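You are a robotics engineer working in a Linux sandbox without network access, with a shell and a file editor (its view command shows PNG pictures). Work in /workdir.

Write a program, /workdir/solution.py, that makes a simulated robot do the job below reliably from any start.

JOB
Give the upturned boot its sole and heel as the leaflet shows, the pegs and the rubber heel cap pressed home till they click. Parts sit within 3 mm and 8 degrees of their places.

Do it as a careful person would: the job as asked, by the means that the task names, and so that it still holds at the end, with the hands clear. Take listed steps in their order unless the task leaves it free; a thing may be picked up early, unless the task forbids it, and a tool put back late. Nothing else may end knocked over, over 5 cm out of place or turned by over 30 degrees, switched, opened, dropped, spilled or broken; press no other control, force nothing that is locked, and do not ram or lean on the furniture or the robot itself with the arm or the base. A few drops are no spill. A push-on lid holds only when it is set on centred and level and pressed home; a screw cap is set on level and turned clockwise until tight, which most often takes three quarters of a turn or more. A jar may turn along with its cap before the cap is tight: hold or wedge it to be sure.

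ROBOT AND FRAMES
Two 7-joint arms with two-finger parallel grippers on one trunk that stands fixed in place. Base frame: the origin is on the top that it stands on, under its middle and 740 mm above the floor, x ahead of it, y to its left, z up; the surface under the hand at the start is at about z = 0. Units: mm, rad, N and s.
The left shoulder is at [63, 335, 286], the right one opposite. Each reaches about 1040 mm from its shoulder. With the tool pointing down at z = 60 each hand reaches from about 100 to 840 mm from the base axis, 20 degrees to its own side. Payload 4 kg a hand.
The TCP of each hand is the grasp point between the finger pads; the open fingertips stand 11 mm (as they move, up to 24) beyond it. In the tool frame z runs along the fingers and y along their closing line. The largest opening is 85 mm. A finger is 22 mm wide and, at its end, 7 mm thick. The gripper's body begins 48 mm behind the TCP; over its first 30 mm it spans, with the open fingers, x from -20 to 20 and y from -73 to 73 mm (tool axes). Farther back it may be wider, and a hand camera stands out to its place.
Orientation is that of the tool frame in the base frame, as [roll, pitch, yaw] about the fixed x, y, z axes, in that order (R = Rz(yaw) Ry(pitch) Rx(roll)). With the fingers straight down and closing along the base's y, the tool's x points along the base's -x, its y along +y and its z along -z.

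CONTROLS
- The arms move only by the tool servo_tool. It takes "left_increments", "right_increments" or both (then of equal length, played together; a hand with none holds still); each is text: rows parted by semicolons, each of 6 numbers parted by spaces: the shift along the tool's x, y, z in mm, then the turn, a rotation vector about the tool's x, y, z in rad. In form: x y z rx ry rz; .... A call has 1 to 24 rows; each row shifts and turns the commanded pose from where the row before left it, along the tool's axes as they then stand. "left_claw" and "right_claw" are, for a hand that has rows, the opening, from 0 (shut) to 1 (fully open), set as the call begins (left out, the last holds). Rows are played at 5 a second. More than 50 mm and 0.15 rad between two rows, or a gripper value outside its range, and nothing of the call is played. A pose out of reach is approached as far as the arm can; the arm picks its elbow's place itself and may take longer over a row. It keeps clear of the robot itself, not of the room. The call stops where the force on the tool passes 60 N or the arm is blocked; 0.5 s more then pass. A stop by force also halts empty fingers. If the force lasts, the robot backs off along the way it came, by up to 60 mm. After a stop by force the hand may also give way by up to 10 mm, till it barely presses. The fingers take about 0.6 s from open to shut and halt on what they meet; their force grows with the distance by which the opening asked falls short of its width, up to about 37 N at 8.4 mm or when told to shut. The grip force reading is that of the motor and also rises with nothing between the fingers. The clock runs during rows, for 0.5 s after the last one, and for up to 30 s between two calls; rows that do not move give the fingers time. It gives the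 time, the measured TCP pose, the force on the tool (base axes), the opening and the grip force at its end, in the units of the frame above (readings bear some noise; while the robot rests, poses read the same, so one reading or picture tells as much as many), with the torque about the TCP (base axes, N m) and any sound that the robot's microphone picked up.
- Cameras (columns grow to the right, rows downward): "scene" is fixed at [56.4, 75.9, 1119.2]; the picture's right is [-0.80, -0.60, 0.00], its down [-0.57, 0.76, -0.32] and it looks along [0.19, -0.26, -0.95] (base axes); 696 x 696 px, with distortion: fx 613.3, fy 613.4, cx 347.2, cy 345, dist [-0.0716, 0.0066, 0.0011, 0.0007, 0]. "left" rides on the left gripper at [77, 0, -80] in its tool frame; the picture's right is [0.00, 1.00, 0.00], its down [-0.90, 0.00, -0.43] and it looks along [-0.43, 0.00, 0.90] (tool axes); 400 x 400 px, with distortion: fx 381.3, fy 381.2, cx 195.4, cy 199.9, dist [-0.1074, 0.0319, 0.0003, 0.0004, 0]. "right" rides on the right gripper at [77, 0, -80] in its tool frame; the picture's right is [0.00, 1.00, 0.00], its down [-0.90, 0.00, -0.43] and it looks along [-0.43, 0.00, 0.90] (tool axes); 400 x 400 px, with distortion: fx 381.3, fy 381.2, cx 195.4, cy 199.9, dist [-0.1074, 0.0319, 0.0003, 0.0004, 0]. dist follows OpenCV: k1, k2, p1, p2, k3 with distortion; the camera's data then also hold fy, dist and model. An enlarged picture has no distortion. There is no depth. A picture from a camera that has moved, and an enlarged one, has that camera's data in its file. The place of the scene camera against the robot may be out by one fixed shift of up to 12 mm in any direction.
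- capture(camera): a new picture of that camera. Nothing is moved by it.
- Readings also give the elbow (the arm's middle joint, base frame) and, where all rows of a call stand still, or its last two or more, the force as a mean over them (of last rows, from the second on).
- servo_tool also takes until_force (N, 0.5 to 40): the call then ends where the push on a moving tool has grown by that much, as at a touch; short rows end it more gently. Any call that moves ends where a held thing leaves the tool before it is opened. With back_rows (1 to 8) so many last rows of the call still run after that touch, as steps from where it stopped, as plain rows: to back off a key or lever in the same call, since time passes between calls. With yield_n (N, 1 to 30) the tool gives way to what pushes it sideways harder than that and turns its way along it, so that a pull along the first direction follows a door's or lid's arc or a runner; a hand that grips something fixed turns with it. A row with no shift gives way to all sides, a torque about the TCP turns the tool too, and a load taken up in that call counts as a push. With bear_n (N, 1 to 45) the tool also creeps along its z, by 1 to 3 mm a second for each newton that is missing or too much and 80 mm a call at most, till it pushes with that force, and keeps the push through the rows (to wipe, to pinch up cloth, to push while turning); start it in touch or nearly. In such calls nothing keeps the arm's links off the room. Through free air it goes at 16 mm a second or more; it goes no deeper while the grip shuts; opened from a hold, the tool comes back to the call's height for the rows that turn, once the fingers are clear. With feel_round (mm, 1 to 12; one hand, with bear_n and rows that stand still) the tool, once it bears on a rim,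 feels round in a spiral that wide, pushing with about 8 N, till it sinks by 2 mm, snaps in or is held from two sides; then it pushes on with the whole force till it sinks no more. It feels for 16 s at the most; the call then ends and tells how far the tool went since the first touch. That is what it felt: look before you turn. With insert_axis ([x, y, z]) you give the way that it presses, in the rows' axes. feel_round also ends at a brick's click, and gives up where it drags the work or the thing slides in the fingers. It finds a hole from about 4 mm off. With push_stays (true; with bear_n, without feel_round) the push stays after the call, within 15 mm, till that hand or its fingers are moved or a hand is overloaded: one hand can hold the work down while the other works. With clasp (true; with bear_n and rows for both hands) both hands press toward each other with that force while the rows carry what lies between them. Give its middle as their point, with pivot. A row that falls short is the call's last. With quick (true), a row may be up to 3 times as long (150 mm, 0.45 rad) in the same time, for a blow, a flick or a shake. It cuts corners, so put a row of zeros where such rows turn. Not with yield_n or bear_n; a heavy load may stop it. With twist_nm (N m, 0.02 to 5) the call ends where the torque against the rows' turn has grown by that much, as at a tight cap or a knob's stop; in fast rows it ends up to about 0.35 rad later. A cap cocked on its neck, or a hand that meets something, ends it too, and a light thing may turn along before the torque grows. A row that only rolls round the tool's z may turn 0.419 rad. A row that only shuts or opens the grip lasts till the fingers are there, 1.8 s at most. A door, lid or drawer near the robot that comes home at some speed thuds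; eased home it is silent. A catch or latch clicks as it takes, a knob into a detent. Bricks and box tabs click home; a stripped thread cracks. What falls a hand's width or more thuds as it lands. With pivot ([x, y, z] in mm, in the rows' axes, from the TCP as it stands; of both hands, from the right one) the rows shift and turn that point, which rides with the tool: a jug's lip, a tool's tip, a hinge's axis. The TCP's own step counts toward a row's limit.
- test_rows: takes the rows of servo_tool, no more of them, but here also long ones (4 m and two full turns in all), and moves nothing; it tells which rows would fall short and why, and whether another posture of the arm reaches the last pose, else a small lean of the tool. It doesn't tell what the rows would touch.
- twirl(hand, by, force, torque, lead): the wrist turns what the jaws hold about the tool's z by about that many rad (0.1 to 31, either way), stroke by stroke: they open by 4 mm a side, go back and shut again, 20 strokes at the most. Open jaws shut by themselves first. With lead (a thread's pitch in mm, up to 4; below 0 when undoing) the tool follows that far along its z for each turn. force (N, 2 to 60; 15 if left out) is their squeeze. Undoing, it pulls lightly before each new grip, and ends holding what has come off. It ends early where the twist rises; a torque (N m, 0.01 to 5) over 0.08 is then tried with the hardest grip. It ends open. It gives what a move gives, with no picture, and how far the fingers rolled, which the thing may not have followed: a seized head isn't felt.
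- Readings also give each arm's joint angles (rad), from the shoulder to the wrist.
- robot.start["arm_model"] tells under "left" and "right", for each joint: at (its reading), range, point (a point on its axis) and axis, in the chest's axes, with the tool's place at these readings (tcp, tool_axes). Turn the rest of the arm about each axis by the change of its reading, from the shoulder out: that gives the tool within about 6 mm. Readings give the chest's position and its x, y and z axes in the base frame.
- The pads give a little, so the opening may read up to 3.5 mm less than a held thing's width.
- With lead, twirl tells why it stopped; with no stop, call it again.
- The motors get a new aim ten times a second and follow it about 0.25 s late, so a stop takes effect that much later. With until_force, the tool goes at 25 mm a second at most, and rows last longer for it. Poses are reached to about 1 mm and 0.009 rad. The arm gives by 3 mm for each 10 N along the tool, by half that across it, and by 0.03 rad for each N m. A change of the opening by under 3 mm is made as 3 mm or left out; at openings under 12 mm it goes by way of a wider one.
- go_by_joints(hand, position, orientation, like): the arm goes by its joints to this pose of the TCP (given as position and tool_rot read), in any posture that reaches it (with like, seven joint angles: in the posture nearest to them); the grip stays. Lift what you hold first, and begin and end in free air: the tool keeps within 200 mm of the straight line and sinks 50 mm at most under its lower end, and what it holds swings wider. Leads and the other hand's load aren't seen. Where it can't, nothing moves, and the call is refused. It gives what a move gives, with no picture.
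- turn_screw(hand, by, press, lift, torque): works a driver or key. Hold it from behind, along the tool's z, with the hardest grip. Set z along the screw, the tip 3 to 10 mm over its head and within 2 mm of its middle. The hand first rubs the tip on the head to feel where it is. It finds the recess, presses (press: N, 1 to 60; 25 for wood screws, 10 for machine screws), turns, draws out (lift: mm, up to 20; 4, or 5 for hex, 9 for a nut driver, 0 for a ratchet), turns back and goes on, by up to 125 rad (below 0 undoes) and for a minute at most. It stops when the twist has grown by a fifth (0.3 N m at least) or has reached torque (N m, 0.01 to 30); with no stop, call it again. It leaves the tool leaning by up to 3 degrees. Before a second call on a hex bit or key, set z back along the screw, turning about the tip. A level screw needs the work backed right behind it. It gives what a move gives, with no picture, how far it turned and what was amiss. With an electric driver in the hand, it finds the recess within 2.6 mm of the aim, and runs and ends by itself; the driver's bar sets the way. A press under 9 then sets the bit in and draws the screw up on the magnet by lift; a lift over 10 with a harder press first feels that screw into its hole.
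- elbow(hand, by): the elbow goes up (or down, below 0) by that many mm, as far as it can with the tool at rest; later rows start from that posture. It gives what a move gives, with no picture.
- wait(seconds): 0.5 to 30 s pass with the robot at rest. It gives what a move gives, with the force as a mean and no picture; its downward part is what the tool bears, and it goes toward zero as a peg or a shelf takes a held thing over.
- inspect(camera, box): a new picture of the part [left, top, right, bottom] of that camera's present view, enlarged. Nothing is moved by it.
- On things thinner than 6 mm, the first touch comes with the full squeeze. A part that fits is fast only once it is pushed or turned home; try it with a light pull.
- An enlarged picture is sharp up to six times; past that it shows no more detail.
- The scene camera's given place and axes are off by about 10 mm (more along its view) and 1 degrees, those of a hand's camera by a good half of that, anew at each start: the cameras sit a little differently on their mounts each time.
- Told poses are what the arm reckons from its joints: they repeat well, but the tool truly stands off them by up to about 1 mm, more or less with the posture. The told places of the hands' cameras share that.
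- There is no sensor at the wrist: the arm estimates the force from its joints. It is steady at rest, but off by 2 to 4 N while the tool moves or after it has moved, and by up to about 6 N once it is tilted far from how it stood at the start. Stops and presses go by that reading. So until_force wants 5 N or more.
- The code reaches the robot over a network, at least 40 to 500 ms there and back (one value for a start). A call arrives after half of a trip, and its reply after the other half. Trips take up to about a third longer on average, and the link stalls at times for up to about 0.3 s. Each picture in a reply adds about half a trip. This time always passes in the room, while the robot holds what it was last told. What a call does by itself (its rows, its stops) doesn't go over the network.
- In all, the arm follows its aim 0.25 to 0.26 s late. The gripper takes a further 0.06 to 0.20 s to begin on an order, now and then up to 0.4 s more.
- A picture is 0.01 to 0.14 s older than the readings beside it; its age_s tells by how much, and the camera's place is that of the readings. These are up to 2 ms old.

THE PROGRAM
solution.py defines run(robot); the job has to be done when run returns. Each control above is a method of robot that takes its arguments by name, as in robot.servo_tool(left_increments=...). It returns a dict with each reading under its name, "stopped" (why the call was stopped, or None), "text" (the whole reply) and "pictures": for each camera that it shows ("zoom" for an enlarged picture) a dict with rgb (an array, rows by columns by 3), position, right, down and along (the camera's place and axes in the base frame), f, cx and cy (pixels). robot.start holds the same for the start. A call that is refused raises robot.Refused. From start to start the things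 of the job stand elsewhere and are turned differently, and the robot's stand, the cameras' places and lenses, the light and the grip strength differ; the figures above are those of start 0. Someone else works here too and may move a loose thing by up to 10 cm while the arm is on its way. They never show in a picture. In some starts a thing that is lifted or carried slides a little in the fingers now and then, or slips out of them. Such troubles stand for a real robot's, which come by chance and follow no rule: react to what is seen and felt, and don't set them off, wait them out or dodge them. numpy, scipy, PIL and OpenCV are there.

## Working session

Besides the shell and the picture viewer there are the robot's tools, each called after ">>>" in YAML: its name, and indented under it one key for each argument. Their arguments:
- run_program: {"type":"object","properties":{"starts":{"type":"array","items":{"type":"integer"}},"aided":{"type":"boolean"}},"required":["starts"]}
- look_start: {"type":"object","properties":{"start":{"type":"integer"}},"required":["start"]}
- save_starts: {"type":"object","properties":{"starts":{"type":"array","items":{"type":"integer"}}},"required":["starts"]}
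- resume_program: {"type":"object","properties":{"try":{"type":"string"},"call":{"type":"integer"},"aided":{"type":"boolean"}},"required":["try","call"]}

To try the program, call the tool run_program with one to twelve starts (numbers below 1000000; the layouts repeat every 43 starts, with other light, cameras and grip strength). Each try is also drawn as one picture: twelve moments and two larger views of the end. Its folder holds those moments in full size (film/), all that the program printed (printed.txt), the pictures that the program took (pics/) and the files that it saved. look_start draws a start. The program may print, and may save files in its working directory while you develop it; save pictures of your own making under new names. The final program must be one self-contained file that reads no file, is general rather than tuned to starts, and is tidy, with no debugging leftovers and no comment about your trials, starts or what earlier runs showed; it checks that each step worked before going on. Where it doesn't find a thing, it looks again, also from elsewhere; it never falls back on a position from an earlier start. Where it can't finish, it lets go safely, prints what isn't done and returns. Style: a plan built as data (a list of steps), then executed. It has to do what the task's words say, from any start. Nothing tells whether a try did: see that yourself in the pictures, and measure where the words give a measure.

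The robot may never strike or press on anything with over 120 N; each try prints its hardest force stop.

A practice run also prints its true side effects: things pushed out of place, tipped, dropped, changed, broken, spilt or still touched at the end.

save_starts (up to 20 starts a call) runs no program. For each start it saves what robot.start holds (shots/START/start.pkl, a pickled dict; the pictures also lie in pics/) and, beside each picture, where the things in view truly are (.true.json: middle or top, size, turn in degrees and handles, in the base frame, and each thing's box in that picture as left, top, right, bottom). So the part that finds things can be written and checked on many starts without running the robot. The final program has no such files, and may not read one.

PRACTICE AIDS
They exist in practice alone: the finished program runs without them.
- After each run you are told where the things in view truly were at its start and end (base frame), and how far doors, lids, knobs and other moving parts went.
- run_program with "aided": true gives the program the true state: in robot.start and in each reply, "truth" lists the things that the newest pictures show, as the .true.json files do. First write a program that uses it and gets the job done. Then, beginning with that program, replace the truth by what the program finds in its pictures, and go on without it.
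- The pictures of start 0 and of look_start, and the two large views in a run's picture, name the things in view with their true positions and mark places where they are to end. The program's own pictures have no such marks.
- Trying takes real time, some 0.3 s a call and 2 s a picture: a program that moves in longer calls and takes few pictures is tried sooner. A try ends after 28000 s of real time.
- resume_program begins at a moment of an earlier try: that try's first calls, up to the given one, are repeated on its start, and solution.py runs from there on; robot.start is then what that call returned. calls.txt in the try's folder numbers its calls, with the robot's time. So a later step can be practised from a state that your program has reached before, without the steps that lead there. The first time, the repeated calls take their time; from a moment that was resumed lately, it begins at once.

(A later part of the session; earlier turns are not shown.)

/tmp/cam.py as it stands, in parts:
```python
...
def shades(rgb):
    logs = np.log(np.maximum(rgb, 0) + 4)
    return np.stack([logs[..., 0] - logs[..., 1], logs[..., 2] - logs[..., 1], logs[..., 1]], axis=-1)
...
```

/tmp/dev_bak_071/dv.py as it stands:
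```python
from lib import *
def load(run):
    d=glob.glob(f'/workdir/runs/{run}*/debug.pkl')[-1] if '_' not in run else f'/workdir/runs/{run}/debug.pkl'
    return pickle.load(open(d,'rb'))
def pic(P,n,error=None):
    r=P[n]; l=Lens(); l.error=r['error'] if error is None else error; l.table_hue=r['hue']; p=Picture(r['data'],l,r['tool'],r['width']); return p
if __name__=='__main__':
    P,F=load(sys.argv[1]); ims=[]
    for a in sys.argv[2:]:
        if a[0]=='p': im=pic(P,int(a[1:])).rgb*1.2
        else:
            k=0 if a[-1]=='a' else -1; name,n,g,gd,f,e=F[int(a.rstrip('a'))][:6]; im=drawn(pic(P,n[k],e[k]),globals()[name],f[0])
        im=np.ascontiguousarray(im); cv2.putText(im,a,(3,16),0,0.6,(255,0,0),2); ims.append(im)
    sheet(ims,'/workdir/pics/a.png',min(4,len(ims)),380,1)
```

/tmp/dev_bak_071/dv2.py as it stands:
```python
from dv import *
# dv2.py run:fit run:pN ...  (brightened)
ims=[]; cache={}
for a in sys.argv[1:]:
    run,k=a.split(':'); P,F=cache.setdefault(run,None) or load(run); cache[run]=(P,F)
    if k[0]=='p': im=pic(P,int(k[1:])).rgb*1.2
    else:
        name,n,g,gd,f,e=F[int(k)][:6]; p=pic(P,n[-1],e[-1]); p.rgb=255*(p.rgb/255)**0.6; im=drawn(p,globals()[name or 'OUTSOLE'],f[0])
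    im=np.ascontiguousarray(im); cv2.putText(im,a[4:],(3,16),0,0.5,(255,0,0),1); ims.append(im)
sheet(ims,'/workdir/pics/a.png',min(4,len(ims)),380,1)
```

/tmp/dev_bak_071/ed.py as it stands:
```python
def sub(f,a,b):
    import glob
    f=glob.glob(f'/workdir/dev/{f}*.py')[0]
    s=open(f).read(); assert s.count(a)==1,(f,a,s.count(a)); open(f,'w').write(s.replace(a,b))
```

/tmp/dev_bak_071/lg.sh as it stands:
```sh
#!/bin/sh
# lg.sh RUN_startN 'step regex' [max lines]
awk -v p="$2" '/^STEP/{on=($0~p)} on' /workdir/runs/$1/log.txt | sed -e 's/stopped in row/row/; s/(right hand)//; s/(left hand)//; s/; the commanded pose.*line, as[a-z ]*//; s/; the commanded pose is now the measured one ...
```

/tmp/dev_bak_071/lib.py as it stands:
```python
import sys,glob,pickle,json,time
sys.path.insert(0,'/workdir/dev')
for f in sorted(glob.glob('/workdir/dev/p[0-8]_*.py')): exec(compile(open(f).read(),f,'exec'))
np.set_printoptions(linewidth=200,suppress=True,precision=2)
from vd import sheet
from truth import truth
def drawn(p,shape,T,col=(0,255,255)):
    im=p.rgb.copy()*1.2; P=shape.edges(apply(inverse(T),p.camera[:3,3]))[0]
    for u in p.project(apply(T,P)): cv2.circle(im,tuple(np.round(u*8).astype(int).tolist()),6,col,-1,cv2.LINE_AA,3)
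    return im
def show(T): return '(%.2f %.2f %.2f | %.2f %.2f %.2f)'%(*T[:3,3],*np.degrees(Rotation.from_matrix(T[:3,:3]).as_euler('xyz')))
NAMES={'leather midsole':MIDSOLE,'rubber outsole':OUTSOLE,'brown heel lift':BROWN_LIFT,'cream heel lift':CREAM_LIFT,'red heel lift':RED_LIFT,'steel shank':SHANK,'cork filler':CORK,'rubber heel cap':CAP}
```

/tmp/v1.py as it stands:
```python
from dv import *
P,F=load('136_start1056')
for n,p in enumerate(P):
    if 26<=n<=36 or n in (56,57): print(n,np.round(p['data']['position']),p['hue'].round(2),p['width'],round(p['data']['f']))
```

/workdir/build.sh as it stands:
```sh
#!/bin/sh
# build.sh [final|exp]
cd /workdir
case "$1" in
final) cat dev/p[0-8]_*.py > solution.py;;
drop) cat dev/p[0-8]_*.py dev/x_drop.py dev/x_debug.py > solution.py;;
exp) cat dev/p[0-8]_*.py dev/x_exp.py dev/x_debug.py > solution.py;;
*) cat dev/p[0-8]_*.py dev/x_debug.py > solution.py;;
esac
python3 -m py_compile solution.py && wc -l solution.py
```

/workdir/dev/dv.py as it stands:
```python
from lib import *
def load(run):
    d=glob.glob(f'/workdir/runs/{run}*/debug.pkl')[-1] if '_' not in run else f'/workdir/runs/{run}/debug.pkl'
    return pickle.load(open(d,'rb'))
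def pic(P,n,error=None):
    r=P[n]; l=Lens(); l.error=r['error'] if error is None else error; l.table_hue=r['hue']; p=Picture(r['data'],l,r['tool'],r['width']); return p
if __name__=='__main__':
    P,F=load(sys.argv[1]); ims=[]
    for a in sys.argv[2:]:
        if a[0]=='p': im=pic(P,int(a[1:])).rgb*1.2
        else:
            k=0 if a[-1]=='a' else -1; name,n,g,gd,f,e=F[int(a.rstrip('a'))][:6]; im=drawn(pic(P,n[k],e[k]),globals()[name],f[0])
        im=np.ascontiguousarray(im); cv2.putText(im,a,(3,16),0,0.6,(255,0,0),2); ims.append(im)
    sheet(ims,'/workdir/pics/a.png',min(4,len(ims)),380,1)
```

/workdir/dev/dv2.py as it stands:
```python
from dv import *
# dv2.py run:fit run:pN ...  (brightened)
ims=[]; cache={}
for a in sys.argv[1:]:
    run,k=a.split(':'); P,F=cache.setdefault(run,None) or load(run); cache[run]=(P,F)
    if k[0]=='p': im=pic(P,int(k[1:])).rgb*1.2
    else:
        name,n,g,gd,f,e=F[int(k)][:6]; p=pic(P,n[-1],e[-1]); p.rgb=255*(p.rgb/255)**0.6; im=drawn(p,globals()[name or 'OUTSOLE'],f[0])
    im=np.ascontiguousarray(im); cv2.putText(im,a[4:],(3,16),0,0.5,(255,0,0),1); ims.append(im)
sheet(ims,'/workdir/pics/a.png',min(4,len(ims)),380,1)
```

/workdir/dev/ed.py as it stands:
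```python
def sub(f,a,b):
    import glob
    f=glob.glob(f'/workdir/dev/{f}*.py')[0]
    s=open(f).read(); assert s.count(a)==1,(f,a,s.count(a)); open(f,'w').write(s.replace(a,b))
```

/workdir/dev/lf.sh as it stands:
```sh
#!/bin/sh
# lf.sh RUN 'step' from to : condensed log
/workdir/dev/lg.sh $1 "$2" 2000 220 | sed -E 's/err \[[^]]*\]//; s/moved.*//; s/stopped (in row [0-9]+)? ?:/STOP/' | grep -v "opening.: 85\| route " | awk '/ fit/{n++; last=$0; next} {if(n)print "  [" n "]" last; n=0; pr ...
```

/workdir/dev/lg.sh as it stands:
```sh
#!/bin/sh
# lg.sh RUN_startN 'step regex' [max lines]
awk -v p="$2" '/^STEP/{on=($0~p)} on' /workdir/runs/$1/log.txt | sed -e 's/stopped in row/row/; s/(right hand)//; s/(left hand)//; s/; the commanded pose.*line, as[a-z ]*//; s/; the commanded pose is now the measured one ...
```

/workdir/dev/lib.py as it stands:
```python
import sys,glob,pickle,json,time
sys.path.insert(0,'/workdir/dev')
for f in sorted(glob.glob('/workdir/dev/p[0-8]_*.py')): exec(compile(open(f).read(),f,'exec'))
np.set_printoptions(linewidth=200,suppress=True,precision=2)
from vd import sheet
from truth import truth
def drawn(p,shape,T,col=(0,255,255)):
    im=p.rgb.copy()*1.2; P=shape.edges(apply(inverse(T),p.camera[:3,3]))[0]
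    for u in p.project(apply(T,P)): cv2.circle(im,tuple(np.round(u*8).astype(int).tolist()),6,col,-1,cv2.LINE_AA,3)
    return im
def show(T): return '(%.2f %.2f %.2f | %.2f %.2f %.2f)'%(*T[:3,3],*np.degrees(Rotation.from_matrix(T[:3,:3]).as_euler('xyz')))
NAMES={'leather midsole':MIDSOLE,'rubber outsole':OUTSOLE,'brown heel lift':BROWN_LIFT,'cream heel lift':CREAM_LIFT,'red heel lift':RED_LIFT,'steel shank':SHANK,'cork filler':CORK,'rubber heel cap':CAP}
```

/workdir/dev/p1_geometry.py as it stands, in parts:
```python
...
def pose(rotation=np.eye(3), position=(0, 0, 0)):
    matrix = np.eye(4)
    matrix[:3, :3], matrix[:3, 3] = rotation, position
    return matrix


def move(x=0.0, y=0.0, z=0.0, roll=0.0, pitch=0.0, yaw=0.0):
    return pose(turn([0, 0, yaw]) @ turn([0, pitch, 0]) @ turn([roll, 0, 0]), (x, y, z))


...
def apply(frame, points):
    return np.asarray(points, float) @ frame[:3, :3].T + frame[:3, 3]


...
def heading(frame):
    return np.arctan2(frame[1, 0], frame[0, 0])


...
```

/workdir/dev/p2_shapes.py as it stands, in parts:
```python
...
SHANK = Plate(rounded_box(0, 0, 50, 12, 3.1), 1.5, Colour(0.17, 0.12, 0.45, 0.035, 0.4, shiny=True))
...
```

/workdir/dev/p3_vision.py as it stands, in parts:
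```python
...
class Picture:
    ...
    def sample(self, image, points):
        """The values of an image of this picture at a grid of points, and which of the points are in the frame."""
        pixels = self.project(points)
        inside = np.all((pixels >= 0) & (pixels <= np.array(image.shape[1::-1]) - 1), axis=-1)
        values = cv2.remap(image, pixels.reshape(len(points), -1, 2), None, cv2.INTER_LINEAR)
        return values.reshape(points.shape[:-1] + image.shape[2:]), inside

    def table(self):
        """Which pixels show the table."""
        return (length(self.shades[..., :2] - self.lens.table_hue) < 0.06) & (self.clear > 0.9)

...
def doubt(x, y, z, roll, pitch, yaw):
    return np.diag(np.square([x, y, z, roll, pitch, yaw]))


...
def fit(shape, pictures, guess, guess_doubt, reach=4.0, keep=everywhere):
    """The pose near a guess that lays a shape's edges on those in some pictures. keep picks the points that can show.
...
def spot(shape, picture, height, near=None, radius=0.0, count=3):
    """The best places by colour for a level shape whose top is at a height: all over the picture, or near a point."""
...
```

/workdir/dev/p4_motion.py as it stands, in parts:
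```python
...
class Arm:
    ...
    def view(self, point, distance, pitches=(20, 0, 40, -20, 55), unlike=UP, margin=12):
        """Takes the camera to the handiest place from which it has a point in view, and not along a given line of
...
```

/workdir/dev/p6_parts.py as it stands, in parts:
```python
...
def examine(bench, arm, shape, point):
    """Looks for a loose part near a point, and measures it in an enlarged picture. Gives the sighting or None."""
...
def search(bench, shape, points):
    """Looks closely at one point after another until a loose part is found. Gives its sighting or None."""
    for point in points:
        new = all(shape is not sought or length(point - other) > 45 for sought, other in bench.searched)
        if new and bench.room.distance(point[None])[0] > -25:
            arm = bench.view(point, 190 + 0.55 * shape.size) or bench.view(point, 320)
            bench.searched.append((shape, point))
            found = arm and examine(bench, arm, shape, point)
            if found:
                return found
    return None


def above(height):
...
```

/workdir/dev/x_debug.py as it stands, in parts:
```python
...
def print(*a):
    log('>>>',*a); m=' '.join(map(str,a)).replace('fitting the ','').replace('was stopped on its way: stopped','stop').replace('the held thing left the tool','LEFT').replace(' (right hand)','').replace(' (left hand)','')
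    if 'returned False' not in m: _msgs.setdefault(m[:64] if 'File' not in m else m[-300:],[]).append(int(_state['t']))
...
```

```bash
cd /workdir/dev; sed -i 's/26<=n<=36/37<=n<=44/' /tmp/v1.py; PYTHONPATH=.:$PYTHONPATH python3 /tmp/v1.py; grep -n -A8 "STEP steel" ../runs/136_start1056/log.txt | cut -c1-150; python3 dv2.py 136_start1056:p2 136_start1056:p3 136_start1056:p4 136_start1056:p37 136_start1056:p38 136_start1056:p39 136_start1056:p56 136_start1056:p57
```

```text
37 [ 286. -170.  204.] [-0.21 -0.07] 84.7 381
38 [116. 187. 205.] [-0.21 -0.07] 84.7 381
39 [  78. -176.  163.] [-0.21 -0.07] 84.7 381
40 [-209.  198.  270.] [-0.21 -0.07] 84.7 381
41 [-74. 240. 197.] [-0.22 -0.07] 84.7 381
42 [-174.  -48.  366.] [-0.22 -0.07] 84.7 381
43 [-212. -125.  346.] [-0.2  -0.05] 85.3 381
44 [-359.  -62.  284.] [-0.2  -0.05] 85.3 381
56 [230. -78. 245.] [-0.2  -0.05] 85.3 381
57 [230. -79. 245.] [-0.2  -0.05] 85.3 975
119:STEP steel shank call 122
120-  l reach t287 #124 [ 245.5 -104.8  124.8] err [-0.45 -0.27  0.38 -0.09  0.   -0.15] w15.0/0 F[ 2.  1. -1.]   
121-  l line t289 #125 [ 245.5 -104.8  124.8] err [-0.28 -0.16 -0.02 -0.21  0.   -0.15] w84.7/0 F[ 2.  1. -1.] {'opening': 85.0}  
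122-   route left 4 cpu 1.0
123-  l reach t304 #130 [182.9 150.4 125.5] err [-0.06  0.22  0.66 -0.32 -0.    0.09] w84.7/0 F[ 2. -0. -0.]   
124-   route left 9 cpu 1.3
125-  l reach t331 #140 [ 26.8 -90.6 115. ] err [0.06 0.17 0.67 0.1  0.   0.02] w84.7/0 F[ 0.  1. -1.]   
126-   route left 11 cpu 3.1
127-  l reach t358 #152 [-124.2  249.9  221.6] err [-0.35 -0.09  0.01 -0.01  0.   -0.13] w84.7/0 F[2. 0. 1.]   
```

View /workdir/pics/a.png

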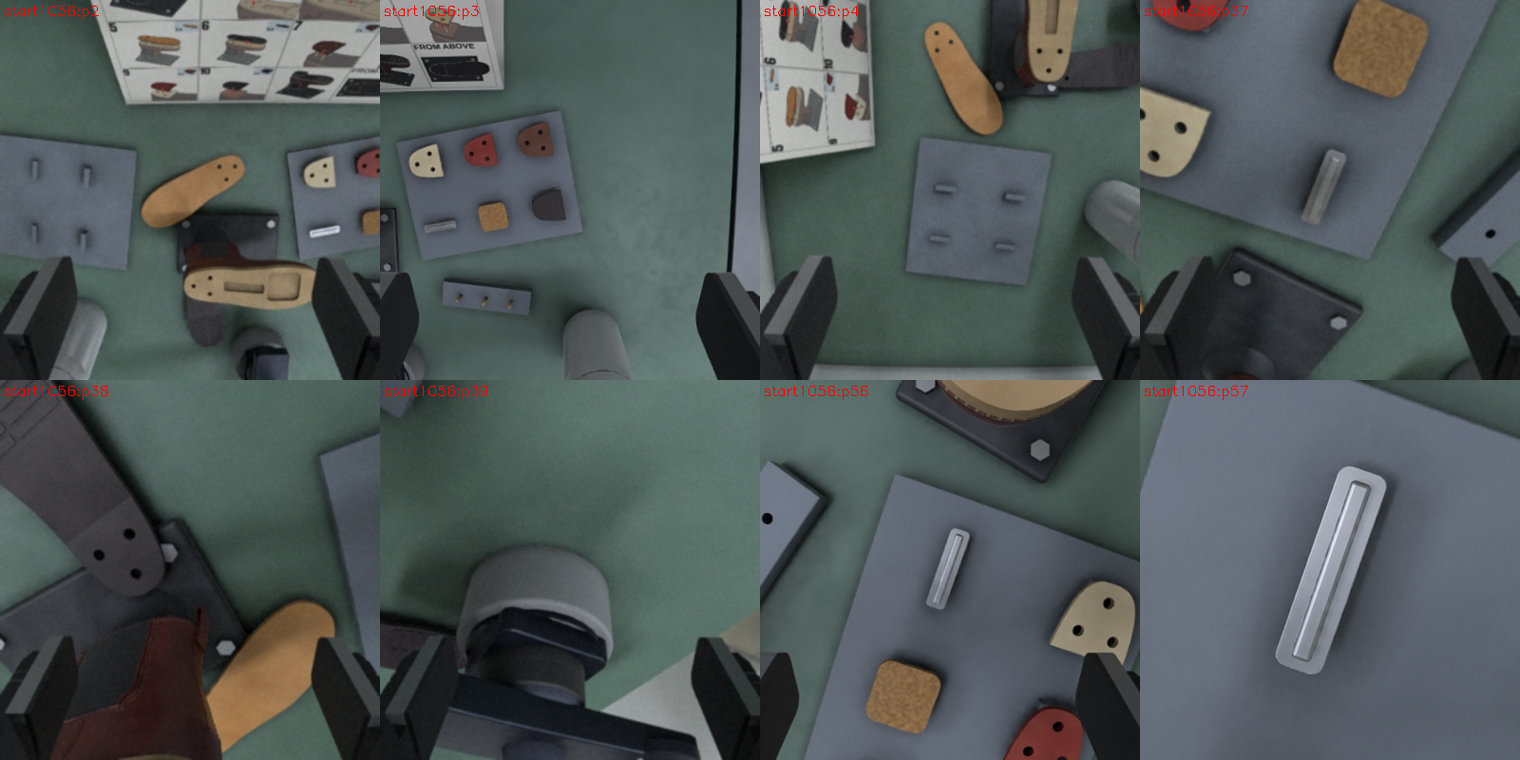

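```bash
cd /workdir/dev; cat > /tmp/v2.py <<'E'
from dv import *
P,F=load('136_start1056')
p=pic(P,37); pt=np.array([245,-93,18.5])
hs=spot(SHANK,p,18.5,pt,50,count=3)
for h in hs:
    f=fit(SHANK,[p],h.pose,doubt(5,5,10,.01,.01,.1),3+50/30)
    print(round(h.score,2),h.pose[:3,3].round(),round(np.degrees(heading(h.pose))),f.support,f.pose[:3,3].round(1))
v,_=p.sample(p.shades,apply(move(245,-94,18.5,yaw=np.radians(101)),SHANK.inner*[1,1,0])[:,None]); t=p.table()
print(v.mean(0)[0]-[*p.lens.table_hue,np.median(p.shades[...,2][t])],v.std(0),t.mean())
E
PYTHONPATH=.:$PYTHONPATH python3 /tmp/v2.py; grep -n "def view" -A26 p4_*.py; grep -c "shank: it was not found" ../runs/1[0-3]*_start*/log.txt | grep -v ":0"
```

```text
0.23 [245. -94.  17.] 102 1.0 [244.7 -93.   14.8]
[0.19 0.07 0.02] [[0.02 0.02 0.11]] 0.2693375
393:    def viewpoint(self, point, distance, yaw, pitch):
394-        """The tool's pose from which the camera looks at a point."""
395-        rotation = downward(yaw, pitch)[:3, :3]
396-        return pose(rotation, point - rotation @ apply(self.mount, distance * UP))
397-
398-    def sees(self, tool, point):
399-        eye = (tool @ self.mount)[:3, 3]
400-        return self.room.distance(np.linspace(point, eye, 20)[3:]).min() > -5
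401-
402:    def view(self, point, distance, pitches=(20, 0, 40, -20, 55), unlike=UP, margin=12):
403-        """Takes the camera to the handiest place from which it has a point in view, and not along a given line of
404-        sight. Tells whether there is one."""
405-        choices = []
406-        for (rank, pitch), yaw in product(enumerate(pitches), heading(self.aim) + np.arange(12) * np.pi / 6):
407-            tool = self.viewpoint(point, distance, yaw, pitch * DEGREE)
408-            new = (tool @ self.mount)[:3, 2] @ unlike < np.cos(28 * DEGREE)
409-            angles = self.posture(tool, margin) if new and self.sees(tool, point) else None
410-            if angles is not None:
411-                choices.append((np.abs(angles - self.angles).max() + 0.3 * abs(angles[6]) + 1.5 * rank, tool))
412-        for _, tool in sorted(choices, key=first)[:6]:
413-            if self.reach(tool):
414-                if self.width < FULL_OPENING - 5:
415-                    self.open(FULL_OPENING)
416-                return True
417-        return False
../runs/136_start1056/log.txt:1
```

```bash
cd /workdir/dev; cat > /tmp/e2.py <<'E'
from ed import *
sub('p6','''    """Looks closely at one point after another until a loose part is found. Gives its sighting or None."""
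''','''    """Looks closely at one point after another until a loose part is found. Gives its sighting or None. A shiny part
    may look dull from one side, so the first points are seen from two."""
''')
sub('p6','''            found = arm and examine(bench, arm, shape, point)
            if found:
''','''            found = arm and examine(bench, arm, shape, point)
            if arm and not found and shape.colour.shiny and len(bench.searched) <= 3:
                sight = (arm.tool @ arm.mount)[:3, 2]
                found = arm.view(point, 220, unlike=sight) and examine(bench, arm, shape, point)
            if found:
''')
E
PYTHONPATH=.:$PYTHONPATH python3 /tmp/e2.py; grep -n "colour" p2_*.py | head -20; cd ..; ./build.sh; dev/lf.sh 136_start1048 'peg 1' 1 30 | cut -c1-170
```

```text
18:# A colour as log(red / green), log(blue / green) and log(green), each less that of the table, and their tolerances.
62:    def __init__(self, outline, thickness, colour, holes=(), pockets=(), arched=False, top=None):
63:        self.outline, self.holes, self.thickness, self.colour = outline, holes, thickness, colour
86:        return Plate(outline, self.thickness, self.colour, holes, arched=sign * self.arched)
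96:    colour, arched, holes, shading = Colour(0.42, -0.2, -0.05, 0.12, 0.5), False, (), 3.0
128:# How a loose peg looks from above. On the boot, which has almost its colour, its hue has to match closely.
129:LYING_PEG = Plate(rounded_box(0, 0, PEG_LENGTH, 6, 1), PEG_RADIUS, PEG.colour)
131:STANDING_PEG = Plate(rounded_box(0, 0, 7, 7, 3.5), 25.0, PEG.colour)
2191 solution.py
STEP peg 1 call 51
 r reach t156 #54 [ 239.1 -561.8 193.2] w85.3/0 F[2. 0. 1.] 
 r reach t162 #56 [ 289.1 -129. 193. ] w85.3/0 F[ 1. -1. -0.] 
 [2] fit21 PEG_BLOCK p[25] (352.67 -80.85 -0.01 | -0.00 0.00 172.77) sup 0.57 
 r reach t167 #58 [ 309.1 -560.4 192.8] w85.3/0 F[ 2. -0. -0.] 
 r reach t170 #60 [ 496.9 -556.5 192.6] w85.3/0 F[ 2. -0. 0.] 
 r reach t175 #62 [ 279.4 -230.6 192.6] w85.3/0 F[ 1. -1. 1.] 
 [1] fit22 PEG_BLOCK p[28] (281.97 -237.76 0.01 | -0.02 0.00 82.74) sup 0.52 
 r reach t178 #64 [348.2 -94.8 193. ] w85.3/0 F[ 0. -2. 1.] 
 [1] fit23 PEG_BLOCK p[29] (300.59 -102.89 0.01 | 0.00 0.00 82.66) sup 0.52 
 r reach t180 #66 [ 326.4 -224.6 192.8] w85.3/0 F[ 1. -1. 1.] 
 [1] fit24 PEG_BLOCK p[30] (284.12 -237.73 -0.02 | -0.01 -0.01 82.80) sup 0.51 
 r reach t183 #68 [ 314.9 -303.8 193.2] w85.3/0 F[-0. -1. 1.] 
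 [2] fit26 PEG_BLOCK p[31] (327.21 -296.26 0.00 | -0.00 -0.01 172.71) sup 0.52 
 r reach t186 #70 [ 332. -173.4 193. ] w85.3/0 F[ 1. -1. 0.] 
 [2] fit28 PEG_BLOCK p[33] (297.46 -125.61 0.19 | 0.86 -0.54 82.64) sup 0.64 
 r reach t190 #73 [ 316.9 -192.7 131.3] w85.3/0 F[-0. -1. 0.] 
 [7] fit35 PEG p[35] (336.15 -172.49 -1.96 | -1.15 0.09 72.00) sup 0.66 
 grip right (0.00 0.00 38.60 | 180.00 0.00 -45.00) pitch 0 cost 0.0 side 1 cpu 1.5
 r line t193 #76 [ 316.9 -192.7 131.3] w14.8/0 F[-0. -1. 0.] o15.0 
 r reach t200 #77 [ 334.4 -171.6 83.6] w14.8/0 F[ 1. -1. 0.] 
 [1] fit36 PEG p[35, 36] (333.87 -169.58 1.84 | 2.60 -1.26 71.99) sup 0.24 
>>> peg 1: it does not lie where it was seen
 r reach t202 #79 [ 354.4 -159.9 136.3] w14.8/0 F[ 2. -1. 1.] 
 [5] fit41 PEG p[37] (340.47 -170.41 9.70 | -0.02 0.00 78.00) sup 0.30 
 r reach t211 #82 [ 245.7 -557.7 193. ] w85.3/0 F[ 2. -1. 0.] 
 r reach t216 #84 [ 289.5 -129.3 193. ] w85.3/0 F[ 1. -2. -1.] 
 [2] fit43 PEG_BLOCK p[39] (352.72 -81.29 -0.06 | 0.00 -0.03 172.77) sup 0.57 
 r reach t221 #86 [ 309.8 -560.5 193.2] w85.3/0 F[ 2. -0. -0.] 
 r reach t224 #88 [ 496.1 -556.9 193.3] w85.3/0 F[ 1. -1. -0.] 
```

```bash
cd /workdir; cat dev/p7_*.py
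```

```text
# ------------------------------------------------------------------------------------------------------------- grips

# tool: the tool's pose in the part's frame; squeeze: how far the fingers are sent under the part's width; slant: the
# angle by which one is deeper than the other; skew: the angle by which they have to turn the part as they close.
Grip = namedtuple("Grip", "tool width pitch cost squeeze slant skew", defaults=(20.0, 0.0, 0.0))
PITCHES = (0, 10, -10, 20, -20, 32, -32, 45, 60)
HOVER = 45.0            # how far the hand stands back from a part while it measures it
PLAY = 9.0              # how much wider than a part the fingers open
PAD_HALF_WIDTH = 11.0
BOARD = 10.5            # height of the boards on the table
SOLE_BALANCE = 82.0     # where a sole balances
FARTHEST_HOLD = 126.0   # from the rear hole, for putting a sole on the pegs
REGRIP = 7.0            # the cost of having to set a part down and take it again
GIVE = 0.8              # how far the arm's aim has to go for each newton of push
SWERVE = 0.33           # how far an upright hand that pushes down swerves from its shoulder, for each mm that it gives


def grips_at(site, yaws, width, cost=0.0, pitches=PITCHES):
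    """Grips whose fingertips reach down to a site of a part, and no further."""
    grips = []
    for yaw, pitch in product(yaws, pitches):
        shift = PAD_HALF_WIDTH * np.clip(pitch / 25, -1, 1)
        rise = (PAD_HALF_WIDTH - abs(shift)) * abs(np.sin(pitch * DEGREE))
        tool = site @ move(z=rise) @ downward(yaw * DEGREE, pitch * DEGREE) @ move(shift, 0, -fingertip(width))
        grips.append(Grip(tool, width, pitch, cost))
    return grips


def grips_across(shape, x, height, cost=0.0):
    """Grips from side to side of a plate, with the fingertips at a height over its underside.

    Fingertips that slope up toward where the plate widens tend to ride over it, which costs more.
    """
    rim = shape.points[shape.walls > 0]
    behind, sides, ahead = (rim[np.abs(rim[:, 0] - x - shift) < 0.7 * PAD_HALF_WIDTH, 1] for shift in (-5, 0, 5))
    taper = (np.ptp(ahead) - np.ptp(behind)) / 20
    low, middle, high = shape.arched * arch(x + np.array([-1, 0, 1]) * PAD_HALF_WIDTH)
    site = move(x, (sides.max() + sides.min()) / 2, middle + height, pitch=np.arctan2(low - high, 2 * PAD_HALF_WIDTH))
    return [grip._replace(cost=cost + (grip.pitch and 8 * max(slope / np.tan(grip.pitch * DEGREE), 0)))
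            for yaw, slope in ((0, taper), (180, -taper)) for grip in grips_at(site, [yaw], np.ptp(sides))]


def grips_along(shape, height, cost=0.0):
    """Grips from end to end of a plate."""
    return grips_at(move(shape.middle[0], 0, height), (90, -90), shape.size, cost)


def peg_grips(_, frame):
    """A lying peg is best taken by one end. One that has rolled against something is fetched out as it can be had."""
    def lying(x, y, yaws, width, pitches):
        return grips_at(inverse(LYING) @ move(x, y, -1.5), yaws, width, pitches=pitches)

    if frame[2, 2] > 0.7:
        return grips_at(move(z=PEG_LENGTH - 20.5), range(0, 360, 15), 2 * PEG_RADIUS, pitches=PITCHES[:7])
    grips = [grip for x in (-12, 12, 0) for grip in lying(x, 0, (0, 180), 2 * PEG_RADIUS, PITCHES[:8])]
    grips += [skewed(grip, LYING, skew * DEGREE) for skew in (35, -35)
              for grip in lying(0, 0, (0, 180), 18, PITCHES[:7])]
    grips += [grip for y in (-9.5, 9.5) for grip in lying(0, y, (90, -90), PEG_LENGTH, [0])]
    return grips + lying(0, 0, (90, -90), PEG_LENGTH, PITCHES[1:8] + (26, -26))


def shank_grips(shape, frame):
    """Off its pedestal, level fingertips tend to ride over its thin plate, which the corners of tilted ones catch."""
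    grips = grips_across(shape, 0, -1) + grips_across(shape, -14, -1, 3) + grips_across(shape, 14, -1, 3)
    grips += grips_along(shape, -1, 4)
    riding = 4.5 * (abs(frame[2, 3] - PEDESTAL) > 3)
    return [grip._replace(cost=grip.cost + riding * (abs(grip.pitch) < 15)) for grip in grips]


def cork_grips(shape, _):
    return grips_across(shape, 0, 1.2) + grips_along(shape, 1.2)


def sole_grips(shape, _):
    """Best at the heel, with the holes between the fingers; the toe serves only to move the sole elsewhere."""
    sites = ((14, 0), (24, 0.5), (5, 1.5), (42, 3), (60, 4), (82, 4), (112, 4), (135, 6), (148, 9))
    return [grip for x, cost in sites for grip in grips_across(shape, x, -1.5, cost)]


def soft_sole_grips(shape, _):
    """A soft sole is held weakly, so best at its middle; far from there it needs a harder squeeze."""
    offsets = (0, -10, 10, -22, 22, -40, 38, -65, 53, 68)
    return [grip._replace(squeeze=np.clip(abs(x) + 5, 20, 0.7 * grip.width)) for x in offsets
            for grip in grips_across(shape, SOLE_BALANCE + x, -2.5, abs(x) / 9)]


def forepart_grips(shape, _):
    return grips_across(shape, 112, -2.5)


def heel_grips(shape, _):
    return grips_along(shape, 0.8) + grips_across(shape, 22, 0.8, 4)


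def pad_corners(tool, width):
    return apply(tool, list(product((-PAD_HALF_WIDTH, PAD_HALF_WIDTH), (-width / 2, width / 2), [fingertip(width)])))


def release_height(step, tool, width):
    """How far over its seat a part is let go so that the fingertips stay clear; tool is given in the seat's frame."""
    tips = pad_corners(tool, width)
    return max(step.rim + 0.6 - np.min(tips[:, 2] - step.shape.arched * arch(tips[:, 0])), 0)


def taking(bench, step, frame, grip):
    """The tool's pose for a grip on a lying part, lifted where the fingertips would meet the table or the boot."""
    tool = frame @ grip.tool
    if frame[2, 3] > SEAT_HEIGHT - 10 and step.entry > step.rim:
        return raised(tool, release_height(step, inverse(bench.room.boot @ step.seat) @ tool, grip.width))
    return raised(tool, max(-pad_corners(tool, grip.width)[:, 2].min(), 0))


def approach(tool, distance):
    """The pose from which the tool comes down to a low one."""
    return raised(backed(tool, distance), distance * max(0.9 + tool[2, 2], 0))


def crowding(room, picture, bare, tool, width):
    """A cost for what of a hand would come down low over anything but bare table, which is given as an image."""
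    sides = np.outer((1, -1), (width + PLAY) / 2 + np.array([0, 5, 10])).ravel()
    tips = apply(tool, list(product((-10, 0, 10), sides, [fingertip(width)])))
    covered = 1 - picture.sample(bare, (tips * [1, 1, 0] + BOARD * UP)[:, None])[0][:, 0]
    blocked = covered * np.clip((BOARD + 1 - tips[:, 2]) / 5, 0, 1)
    body = placed(tool, hand_balls(width + PLAY)[FINGER_BALLS:])
    low = body[body[:, 2] - body[:, 3] < 0.8 * CLUTTER]
    return 6 * (blocked.max() > 0.7) + 12 * blocked.mean() + 8 * np.any(room.free_space(low) < 20)


def effort(arm, tool, width, lift):
    """A cost for an arm's work at a pose and at the lifted one that it comes from; infinite where it cannot do it.

    It grows with the twist of the joints, and where the arm comes near anything.
    """
    angles = arm.solve(tool) if tool[2, 2] < 0.2 else None
    before = None if angles is None else arm.solve(lift)
    if before is None or np.abs(angles - before).max() > 0.6:
        return np.inf
    for frame, joints in ((lift, before), (tool, angles)):
        gaps = arm.gaps(arm.balls(joints, width, frame, loaded=False), floor=0, alone=True)
        if gaps[:, PAD_BALLS:].min() < 1.5:
            return np.inf
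    return 0.25 * abs(angles[6]) + abs(angles[2]) + abs(angles[4]) + max(25 - gaps[0, FINGER_BALLS:].min(), 0) / 6


def seating(bench, arm, step, held, width):
    """The effort and the pose on the boot, of all that look alike, with which an arm puts a held part most handily."""
    choices = [(np.inf, None)]
    for twin in step.twins:
        seat, grasp = bench.boots[arm.name] @ step.seat @ twin, twin @ inverse(held)
        height, tool = release_height(step, grasp, width), seat @ inverse(held)
        low_enough = height <= (0 if step.shape is PEG else step.entry + 2)
        if low_enough and pad_corners(grasp, width)[:, 0].mean() < FARTHEST_HOLD:
            choices.append((effort(arm, raised(tool, height), width + PLAY, raised(tool, step.entry + 20)), seat))
    return min(choices, key=first)


def levelled(grip, frame):
    """Where a plate leans from one finger to the other, grips that lean less reach deeper and keep it as it shifts."""
    closing = grip.tool[:3, 1]
    slope = np.arcsin(frame[2, :3] @ closing)
    if abs(slope) < 4 * DEGREE or grip.width < 30:
        return [grip]
    low = move(*apply(grip.tool, (0, -np.sign(slope) * grip.width / 2, fingertip(grip.width))))
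    axis, tool = np.sign(slope) * np.cross(UP, closing), inverse(low) @ grip.tool
    return [grip._replace(tool=low @ pose(turn(slant * axis)) @ tool, slant=slant, cost=grip.cost + cost)
            for slant, cost in ((abs(slope) / 8, 1.5), (min(abs(slope), 10 * DEGREE), 0))]


def skewed(grip, frame, skew):
    """A grip turned a little about the vertical, which may get the hand into a tight place."""
    tip = move(*apply(grip.tool, fingertip(grip.width) * UP))
    tool = tip @ pose(turn(skew * frame[2, :3])) @ inverse(tip) @ grip.tool
    return grip._replace(tool=tool, skew=grip.skew + skew, cost=grip.cost + REGRIP * bool(skew))


def grip_choices(step, found, frame, skews=(0,)):
    """The grips for a part at a pose, with their costs. One that is upside down is to stick out from a tilted hand."""
    grips = chain.from_iterable(levelled(grip, frame) for grip in step.grips(found.shape, frame))
    for grip in (skewed(grip, frame, skew * DEGREE) for grip, skew in product(grips, skews)):
        reach = apply(inverse(grip.tool), found.shape.inner)[:, 2].max() / found.shape.size
        yield grip.cost + (abs(grip.pitch) / 8 if found.side > 0 else (60 - grip.pitch) / 4 + 4 * (1 - reach)), grip


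def best_grip(bench, step, frame, side, choices, limit=np.inf):
    """Of some (cost, arm, grip), the arm and the grip that suit best for taking a part that lies at a pose, or None.

    It costs more where the part would have to be set down again, to be taken another way.
    """
    best = None
    for cost, arm, grip in sorted(choices, key=first):
        if cost < limit:
            tool = taking(bench, step, frame, grip)
            cost += 1.5 * (arm is not bench.active) + effort(arm, tool, grip.width + PLAY, approach(tool, HOVER))
        if cost < limit and side > 0:
            cost += min(seating(bench, arm, step, inverse(tool) @ frame, grip.width)[0] / 2, REGRIP)
        if cost < limit:
            best, limit = (arm, grip), cost
    return best


# ---------------------------------------------------------------------------------------------------------- handling

MOST_MISSES = 2
DRAG = 45.0
AROUND = np.vstack([np.zeros(3), COMPASS[[0, 6, 2, 8, 4, 10]]])
SPOTS = np.array(list(product(np.arange(-200.0, 640, 30), np.arange(-660.0, 680, 30), [0.0])))


class Fitter:
    """Carries out one step of the plan, and starts over from what it sees wherever something goes amiss."""

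    def __init__(self, bench, step):
        self.bench, self.step = bench, step
        self.arm = self.grip = None
        self.found = None       # the part as it was last seen lying
        self.held = None        # its pose in the hand, while it is held
        self.misses = 0         # how often it has been brought to the boot since it was taken
        self.ring = cycle(1.4 * AROUND[1:])
        self.probes = None      # the offsets at which it is still to be felt onto the boot
        self.shifts = cycle((0, 0.9, -0.9))     # the same for letting it sink by itself
        self.places = []        # where to look for it first
        self.mistakes = []      # where it was seen, but not at a closer look
        self.toppled = []       # where it has been taken to stand on its edge
        self.downhill = None    # the way in which it sloped against its seat when it was last checked
        self.tumbled = False    # whether it has ever fallen, and may show either side
        self.used = Counter()   # how often each arm has set out to take it with each grip
        self.tried = []         # where the fingertips have been sent to take it, and what it costs to try that again
        bench.left.balks = bench.right.balks = 0

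    def fit_part(self):
        """Takes the step as far as it goes in one handling of the part. Tells whether it is done."""
        step = self.step
        self.recover()
        if self.held is None:
            if self.misses and step.push and (self.arm.clicked or step.shape is PEG and self.press()):
                return True
            self.find()
            if self.found.side > 0 and not step.push and self.is_there():
                return True
            self.pick()
        seat = self.bring()
        if seat is None:
            self.set_down()
            return False
        step.lower(self, seat)
        self.places = [apply(seat, step.shape.middle)]
        self.let_go(raised(self.arm.aim, HOVER))
        return (self.arm.clicked or self.press()) if step.push else (self.check() or self.settle())

    def recover(self):
        """After a setback: finds out whether the part is still held, and takes the hand up into free air."""
        arm = self.arm
        if arm is None:
            return
        self.bench.unseen = TABLE_GRID
        if self.held is not None:
            arm.call("wait", seconds=1)
            if not self.is_gripped():
                below = apply(arm.tool @ self.held, self.step.shape.middle) * [1, 1, 0] + 10 * UP
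                self.held, arm.load, self.tumbled = None, NO_BALLS, True
                boot = apply(self.bench.room.boot, (65, 0, 12))
                self.places = [boot, below][::1 if length((below - boot)[:2]) < 70 else -1]
        balls = arm.balls(arm.angles, arm.width)
        if arm.gaps(balls).min() < min(arm.gaps(balls + [0, 0, 35, 0]).min(), 5):
            arm.line(raised(arm.aim, 35), 6, until_force=15)

    def find(self):
        found = locate(self.bench, self.step.shape, self.places, self.mistakes)
        if found is None:
            self.mistakes, self.bench.unseen = [], TABLE_GRID
            if self.tumbled and self.step.shape in (CORK, BROWN_LIFT, CREAM_LIFT, RED_LIFT, CAP):
                self.topple()
            raise Trouble("it was not found")
        if self.tumbled and found.pictures:
            found = with_side(second_look(self.bench.active, found))
        self.found, self.places = found, [apply(found.pose, found.shape.middle)]

    def is_gripped(self):
        return self.arm.grip_force > 2 and 2.5 < self.arm.width < self.grip.width + 4

    def is_squashed(self):
        return self.step.shape is OUTSOLE and self.is_gripped() and self.arm.width < self.grip.width - 12

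    def is_there(self):
        """Whether the part that has just been found is on its seat already, as a slanting look from close by tells."""
        middle = apply(self.bench.room.boot @ self.step.seat, self.step.shape.middle)
        if length((self.places[0] - middle) * [1, 1, 0.4]) > 7:
< truncated lines 290-447 >
...t(tips, spread), 3 + give, keep)
            if best is None or found.support > max(best.support + 0.1, 0.5) and between_pads(found.pose):
                best = found
            if best.support > 0.8:
                break
        self.held = inverse(arm.tool) @ (best.pose if best.support > 0.45 else frame)
        return best.support > 0.45

    def bring(self):
        """Carries the part to over its seat. Gives the seat, or None where the part has to be taken anew."""
        arm, step = self.arm, self.step
        if not self.is_gripped():
            raise Trouble("it has slipped out")
        self.misses += 1
        fit_to_go = (self.measure() or step.shape is PEG) and self.found.side > 0 and self.misses <= MOST_MISSES
        seat = seating(self.bench, arm, step, self.held, arm.width)[1] if fit_to_go else None
        if seat is not None:
            arm.travel(raised(seat @ inverse(self.held), step.entry + 20))
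            if not (self.measure() or step.shape is PEG and self.is_gripped()):
                raise Trouble("it was not seen in the hand")
        return seat

    def lay(self, seat, height=0.3):
        """Lets the part down as far as the fingers allow, or to a height over its seat."""
        arm, grasp = self.arm, inverse(self.held)
        if (arm.aim @ self.held)[2, 3] - seat[2, 3] > self.step.entry + 10:
            arm.glide(raised(seat @ grasp, self.step.entry + 4), 6, until_force=8)
        height = max(release_height(self.step, grasp, self.grip.width), height)
        arm.line(raised(seat @ grasp, height), 1.5, until_force=8)

    def feel_in(self, seat):
        """Tries the pegs in their holes, straight down and then a little aside. Gives where the part sinks in."""
        arm, step, held = self.arm, self.step, self.held
        for offset in islice(self.probes, len(AROUND)):
            place = move(*offset) @ seat
            arm.glide(raised(place @ inverse(self.held), step.entry + 3), 5, until_force=10 + 10 * any(offset))
            arm.line(raised(place @ inverse(self.held), step.entry - 7), 1.5, until_force=8)
            if not self.is_gripped() or step.shape.arched and not self.measure():
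                raise Trouble("it was not seen in the hand")
            if seat[2, 3] + step.entry - (arm.tool @ self.held)[2, 3] > (1.6 if step.push else 2.4):
                return place
            if length(gap(held, self.held)[3:]) > 12 * DEGREE:
                break
        raise Trouble("the pegs did not find the holes")

    def thread(self, seat):
        """Slides the part down the pegs.

        A squashed sole's holes do not fit them: it is let go just over them, spreads, sinks, and is then squared up.
        """
        if not self.is_squashed():
            return self.lay(self.feel_in(seat))
        self.lay(seat @ move(x=next(self.shifts)), self.step.entry + 0.8)
        self.arm.open(FULL_OPENING)
        self.lay(seat)
        self.arm.open(self.grip.width - 2)
        self.step, self.tried = self.step._replace(grips=sole_grips), []

    def push(self, tool, overshoot, give, step, **options):
        """Aims some way under a pose of the tool, and against the swerve of an arm that gives by so much."""
        inward = unit((self.arm.linkage.shoulder - tool[:3, 3])[:2])
        return self.arm.line(move(*SWERVE * give * tool[2, 2] ** 2 * inward, -overshoot) @ tool, step, **options)

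    def ease_off(self, tool):
        self.arm.line(raised(tool, self.arm.tool[2, 3] - tool[2, 3]), 2, rest=2)

    def bear_down(self, tool, force):
        """Aims ever further under a pose of the tool till the part clicks. Gives the heights over it that were felt."""
        arm, heights = self.arm, []
        for overshoot in np.arange(1, GIVE * force, 2.4):
            give = max(heights[-1] + overshoot, 0) if heights else 0
            ended = arm.clicked or min(heights, default=0) < -2
            if ended or self.push(tool, overshoot, give, 1.2, until_force=20)["stopped"]:
                break
            heights.append(arm.tool[2, 3] - tool[2, 3])
        return heights

    def plant(self, seat):
        """Drives a peg in with a brisk stroke, which a grip bears better than a slow one."""
        arm, tool = self.arm, self.feel_in(seat) @ inverse(self.held)
        for overshoot in (9, 13):
            if not arm.clicked:
                self.push(tool, overshoot, overshoot, 30, rest=1, quick=True)
        self.ease_off(tool)

    def cap(self, seat):
        """Pushes the cap onto the pegs as hard as the grip bears; the fingertips do the rest once it is let go."""
        tool = self.feel_in(seat) @ inverse(self.held)
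        heights = self.bear_down(tool, 17)[:4]
        self.ease_off(tool)
        if not self.arm.clicked and heights and heights[-1] > max(heights[0] - 0.7, 2.5):
            raise Trouble("it did not go onto the pegs")

    def point_at(self, height):
        """Takes the shut fingertips to over the seat. Gives the tool's pose in which they are at a height over it."""
        arm, step = self.arm, self.step
        site = self.bench.boots[arm.name] @ step.seat @ move(*step.shape.middle[:2], height)
        tools = [site @ downward(heading(arm.aim) - heading(site) + yaw * DEGREE) @ move(z=-fingertip(0))
                 for yaw in (0, 45, -45, 90, -90, 135, -135, 180)]
        tool = next((tool for tool in tools if effort(arm, tool, 0, raised(tool, HOVER)) < np.inf), tools[0])
        arm.travel(raised(tool, HOVER))
        arm.clicked = False
        arm.glide(raised(tool, step.entry + 6), 8, opening=0, rest=3)
        return tool

    def settle(self):
        """Shoves a part that has caught on the rim of its pocket downhill: by its raised end or, where the pegs leave
        no room for that, by its back. Tells whether it then sits in the pocket."""
        if not self.step.rim:
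            return False
        arm, way, tool = self.arm, self.downhill, self.point_at(self.step.rim + 0.3)
        by_end = self.step.shape is CORK or way @ self.bench.room.boot[:3, 0] < -0.7
        lead = self.step.shape.size / 2 + 5 + np.abs(way @ tool[:3, :2]) @ (PAD_HALF_WIDTH, 7)
        start = move(*-lead * by_end * way) @ tool
        arm.glide(raised(start, 8), 8)
        arm.line(start, 1.5, until_force=15)
        arm.line(move(*9 * way) @ start, 1, until_force=12)
        arm.glide(raised(arm.aim, 10), 5)
        arm.glide(raised(tool, HOVER), 8, opening=FULL_OPENING)
        return self.check(1.35)

    def press(self):
        """Pushes on the part with the shut fingertips, harder and harder till it clicks. Tells whether it is home.

        A peg that leans is first drawn upright by its top.
        """
        arm, step, seat = self.arm, self.step, self.bench.boots[self.arm.name] @ self.step.seat
        frame = standing_peg(self.bench, arm, seat, PEG_DEPTH, 17 * DEGREE) if step.shape is PEG else seat
        if frame is None:
            self.tumbled = True
            return False
        lean, tool = (frame - seat)[:3] @ (0, 0, step.shape.top, 1), self.point_at(step.shape.top)
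        if length(lean[:2]) > 2.5:
            for shift, stride in ((lean + 5 * UP, 5), (lean - 2 * UP, 1.2), ((lean[2] - 1.5) * UP, 1.2)):
                arm.line(move(*shift) @ tool, stride)
        heights = self.bear_down(tool, step.push)
        arm.line(raised(tool, HOVER), 8)
        return arm.clicked or step.shape is PEG and len(heights) > 4 and np.abs(heights).max() < 1.3

    def check(self, leniency=1.0):
        """Tells by a picture whether the part sits where it belongs. A sole may still be turned in its play."""
        shape, seat = self.step.shape, self.bench.boots[self.arm.name] @ self.step.seat
        spread = doubt(1, 1, 0.7 if shape is SHANK else 4, 0.03, 0.03, 0.04)
        pictures, starts = [self.arm.look(corners(shape, seat, 8))], (0, 4, -4) if self.step.rim else (0,)
        fits = {x: fit(shape, pictures, seat @ move(x, 0, abs(x) / 2), spread, 3) for x in starts}
        found = fits[max(starts, key=lambda x: fits[x].support - 0.05 * bool(x))]
        miss = gap(seat @ move(*shape.middle), found.pose @ move(*shape.middle))
        self.downhill = seat[:3, :3] @ unit(np.cross(miss[3:], UP) + 1e-9)
        return (found.support > 0.7 and length(miss[:2]) < (4.5 if shape.arched else 2.3) and -4 < miss[2] < 2.2
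                and length(miss[3:]) < leniency * (2.4 if shape is SHANK else 4) * DEGREE)

    def square_up(self):
        """Closes the fingers on the foreparts of both soles, which centres them. Tells whether they lie flush."""
        bench, step = self.bench, self.step
        self.recover()
        arms = sorted(bench.arms.values(), key=lambda arm: arm is not bench.active)
        choices = [(abs(grip.pitch) / 8, grip) for grip in step.grips(step.shape, None)]
        for arm, (_, grip) in product(arms, sorted(choices, key=first)):
            tool = bench.boots[arm.name] @ step.seat @ grip.tool
            if effort(arm, tool, grip.width + PLAY, raised(tool, HOVER)) < np.inf:
                self.arm, self.grip = arm, grip
                bench.make_way(arm, tool[:3, 3])
                arm.travel(raised(tool, HOVER))
                arm.glide(tool, 5, opening=FULL_OPENING, until_force=8)
                arm.open(grip.width - 2)
                flush = arm.width < grip.width + 1.5
                self.let_go(raised(tool, HOVER))
                return flush
        raise Trouble("no hand can reach them")

    def let_go(self, retreat):
        arm = self.arm
        arm.open(max(arm.width, self.grip.width) + PLAY)
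        self.held, arm.load = None, NO_BALLS
        arm.glide(retreat)

    def resting_places(self):
        """The tool's poses for leaving the held part on bare table, the best first: as it was taken or, if it is upside
        down, on its edge and leaning so that it tips over."""
        arm, room, side = self.arm, self.bench.room, self.found.side
        spots = SPOTS[(room.free_space(SPOTS) > 20) & (room.distance(SPOTS + 30 * UP) > 40)]
        pitches = [(self.grip.pitch, 20 * (side < 0))]
        for pitch in range(-90, 0, 10) if side < 0 else ():
            lean = -(downward(0, pitch * DEGREE) @ self.held)[2, 2]
            pitches += [(pitch, 14 - 12 * lean)] * int(lean > 0.25)
        choices = []
        for (pitch, cost), yaw in product(pitches, np.arange(-6, 6) * np.pi / 6):
            tool = downward(heading(arm.aim) + yaw, pitch * DEGREE)
            balls = placed(tool, np.vstack([hand_balls(self.grip.width + PLAY)[PAD_BALLS:], arm.load]))
            bottoms, part = balls[:, 2] - balls[:, 3], slice(-len(arm.load), None)
            tips = pad_corners(tool, arm.width)[:, 2]
            height = -min(bottoms[part].min() + 2, bottoms[:part.start].min() - 2.5, tips.min())
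            normal = (tool @ self.held)[:3, 2] * np.sign((tool @ self.held)[2, 2])
            fallen = balls[part, :3] - np.outer(bottoms[part] - bottoms[part].min(), normal / (1 + normal[2]))
            low, need = np.vstack([balls[bottoms + height < CLUTTER, :3], fallen]), 30 + 20 * (side < 0)
            space = np.minimum(room.free_space(spots[:, None] + low).min(1), need) / need
            costs = (cost + max(bottoms[part].min() + height, 0) / 6 + 0.3 * abs(yaw) - 25 * space
                     + length(spots - arm.tool[:3, 3]) / 150)
            choices += [(cost, spot_ + height * UP, tool) for cost, spot_ in zip(costs[space > 0], spots[space > 0])]
        return (move(*place) @ tool for _, place, tool in sorted(choices, key=first))

    def is_good_rest(self, tool):
        """Whether the arm can leave the part at a pose of the tool, where it either tips over or can be taken well."""
        frame = tool @ self.held
        if effort(self.arm, tool, self.grip.width + PLAY, raised(tool, 60)) == np.inf:
            return False
        if self.step.shape is not PEG and frame[2, 2] < 0:
            return True
        choices = [(cost, arm, grip) for cost, grip in grip_choices(self.step, self.found, frame)
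                   for arm in self.bench.arms.values()]
        return best_grip(self.bench, self.step, frame, self.found.side, choices, limit=REGRIP) is not None

    def set_down(self):
        """Leaves the part where it can be taken well: on bare table or, if it is a peg from the block, in its slot."""
        arm, bench, (shape, _, taken, _, _) = self.arm, self.bench, self.found
        slot = taken @ inverse(self.held)
        slots = [raised(slot, max(PEG_BLOCK.top + 1 - pad_corners(slot, arm.width)[:, 2].min(), 0))]
        tools = chain(slots * int(shape is PEG and taken[2, 2] > 0.7), self.resting_places())
        for tool in islice(filter(self.is_good_rest, tools), 20):
            bench.make_way(arm, tool[:3, 3])
            if arm.reach(raised(tool, 60)):
                arm.line(tool, 4, until_force=7)
                self.places, self.tried = [apply(tool @ self.held, shape.middle) * [1, 1, 0] + 10 * UP], []
                return self.let_go(approach(arm.aim, 1.5 * HOVER))
        raise Trouble("there is no place to set it down")


# -------------------------------------------------------------------------------------------------------------- plan

# seat: the part's pose on the boot; twins: the turns that leave it looking the same; grips: gives the ways to take it;
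# entry: how far over the seat it first meets the boot; rim: the height of what lies under the fingers; lower: how it is
# let down; push: the most force with which it is then pressed, to make it click; work: one attempt at the step.
Step = namedtuple("Step", "name shape seat twins grips entry rim lower push work", defaults=(0, Fitter.fit_part))
SHANK_SEAT = move(66.5, 0, arch(66.5), pitch=-RAMP) @ move(z=-6)
CORK_SEAT = move(118.2, 2.9, arch(118) - 4)
HALF_TURNS = [move(), move(yaw=np.pi)]
PEG_TURNS = [move(yaw=yaw * np.pi / 12) @ end for yaw in range(24) for end in (move(), move(z=PEG_LENGTH, roll=np.pi))]


def peg_step(number):
    return Step(f"peg {number + 1}", PEG, move(*HOLES[number], -PEG_DEPTH), PEG_TURNS, peg_grips, PEG_DEPTH,
                PEG_DEPTH + 2, Fitter.plant, 22)


def layer_step(name, shape, height):
    grips = sole_grips if shape.arched else heel_grips
    return Step(name, shape, move(z=height), [move()], grips, PEG_TOP - height, 0, Fitter.thread)


PLAN = [
    peg_step(0),
    peg_step(1),
    peg_step(2),
    Step("steel shank", SHANK, SHANK_SEAT, HALF_TURNS, shank_grips, 8, 6, Fitter.lay),
    Step("cork filler", CORK, CORK_SEAT, HALF_TURNS, cork_grips, 4, 4, Fitter.lay),
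    layer_step("leather midsole", MIDSOLE, 0),
    layer_step("rubber outsole", OUTSOLE, 4),
    layer_step("brown heel lift", BROWN_LIFT, 8.5),
    layer_step("cream heel lift", CREAM_LIFT, 12.9),
    layer_step("red heel lift", RED_LIFT, 17.3),
    layer_step("rubber heel cap", CAP, 21.7)._replace(lower=Fitter.cap, push=36),
    layer_step("alignment of the soles", MIDSOLE, 0)._replace(grips=forepart_grips, work=Fitter.square_up),
]
```

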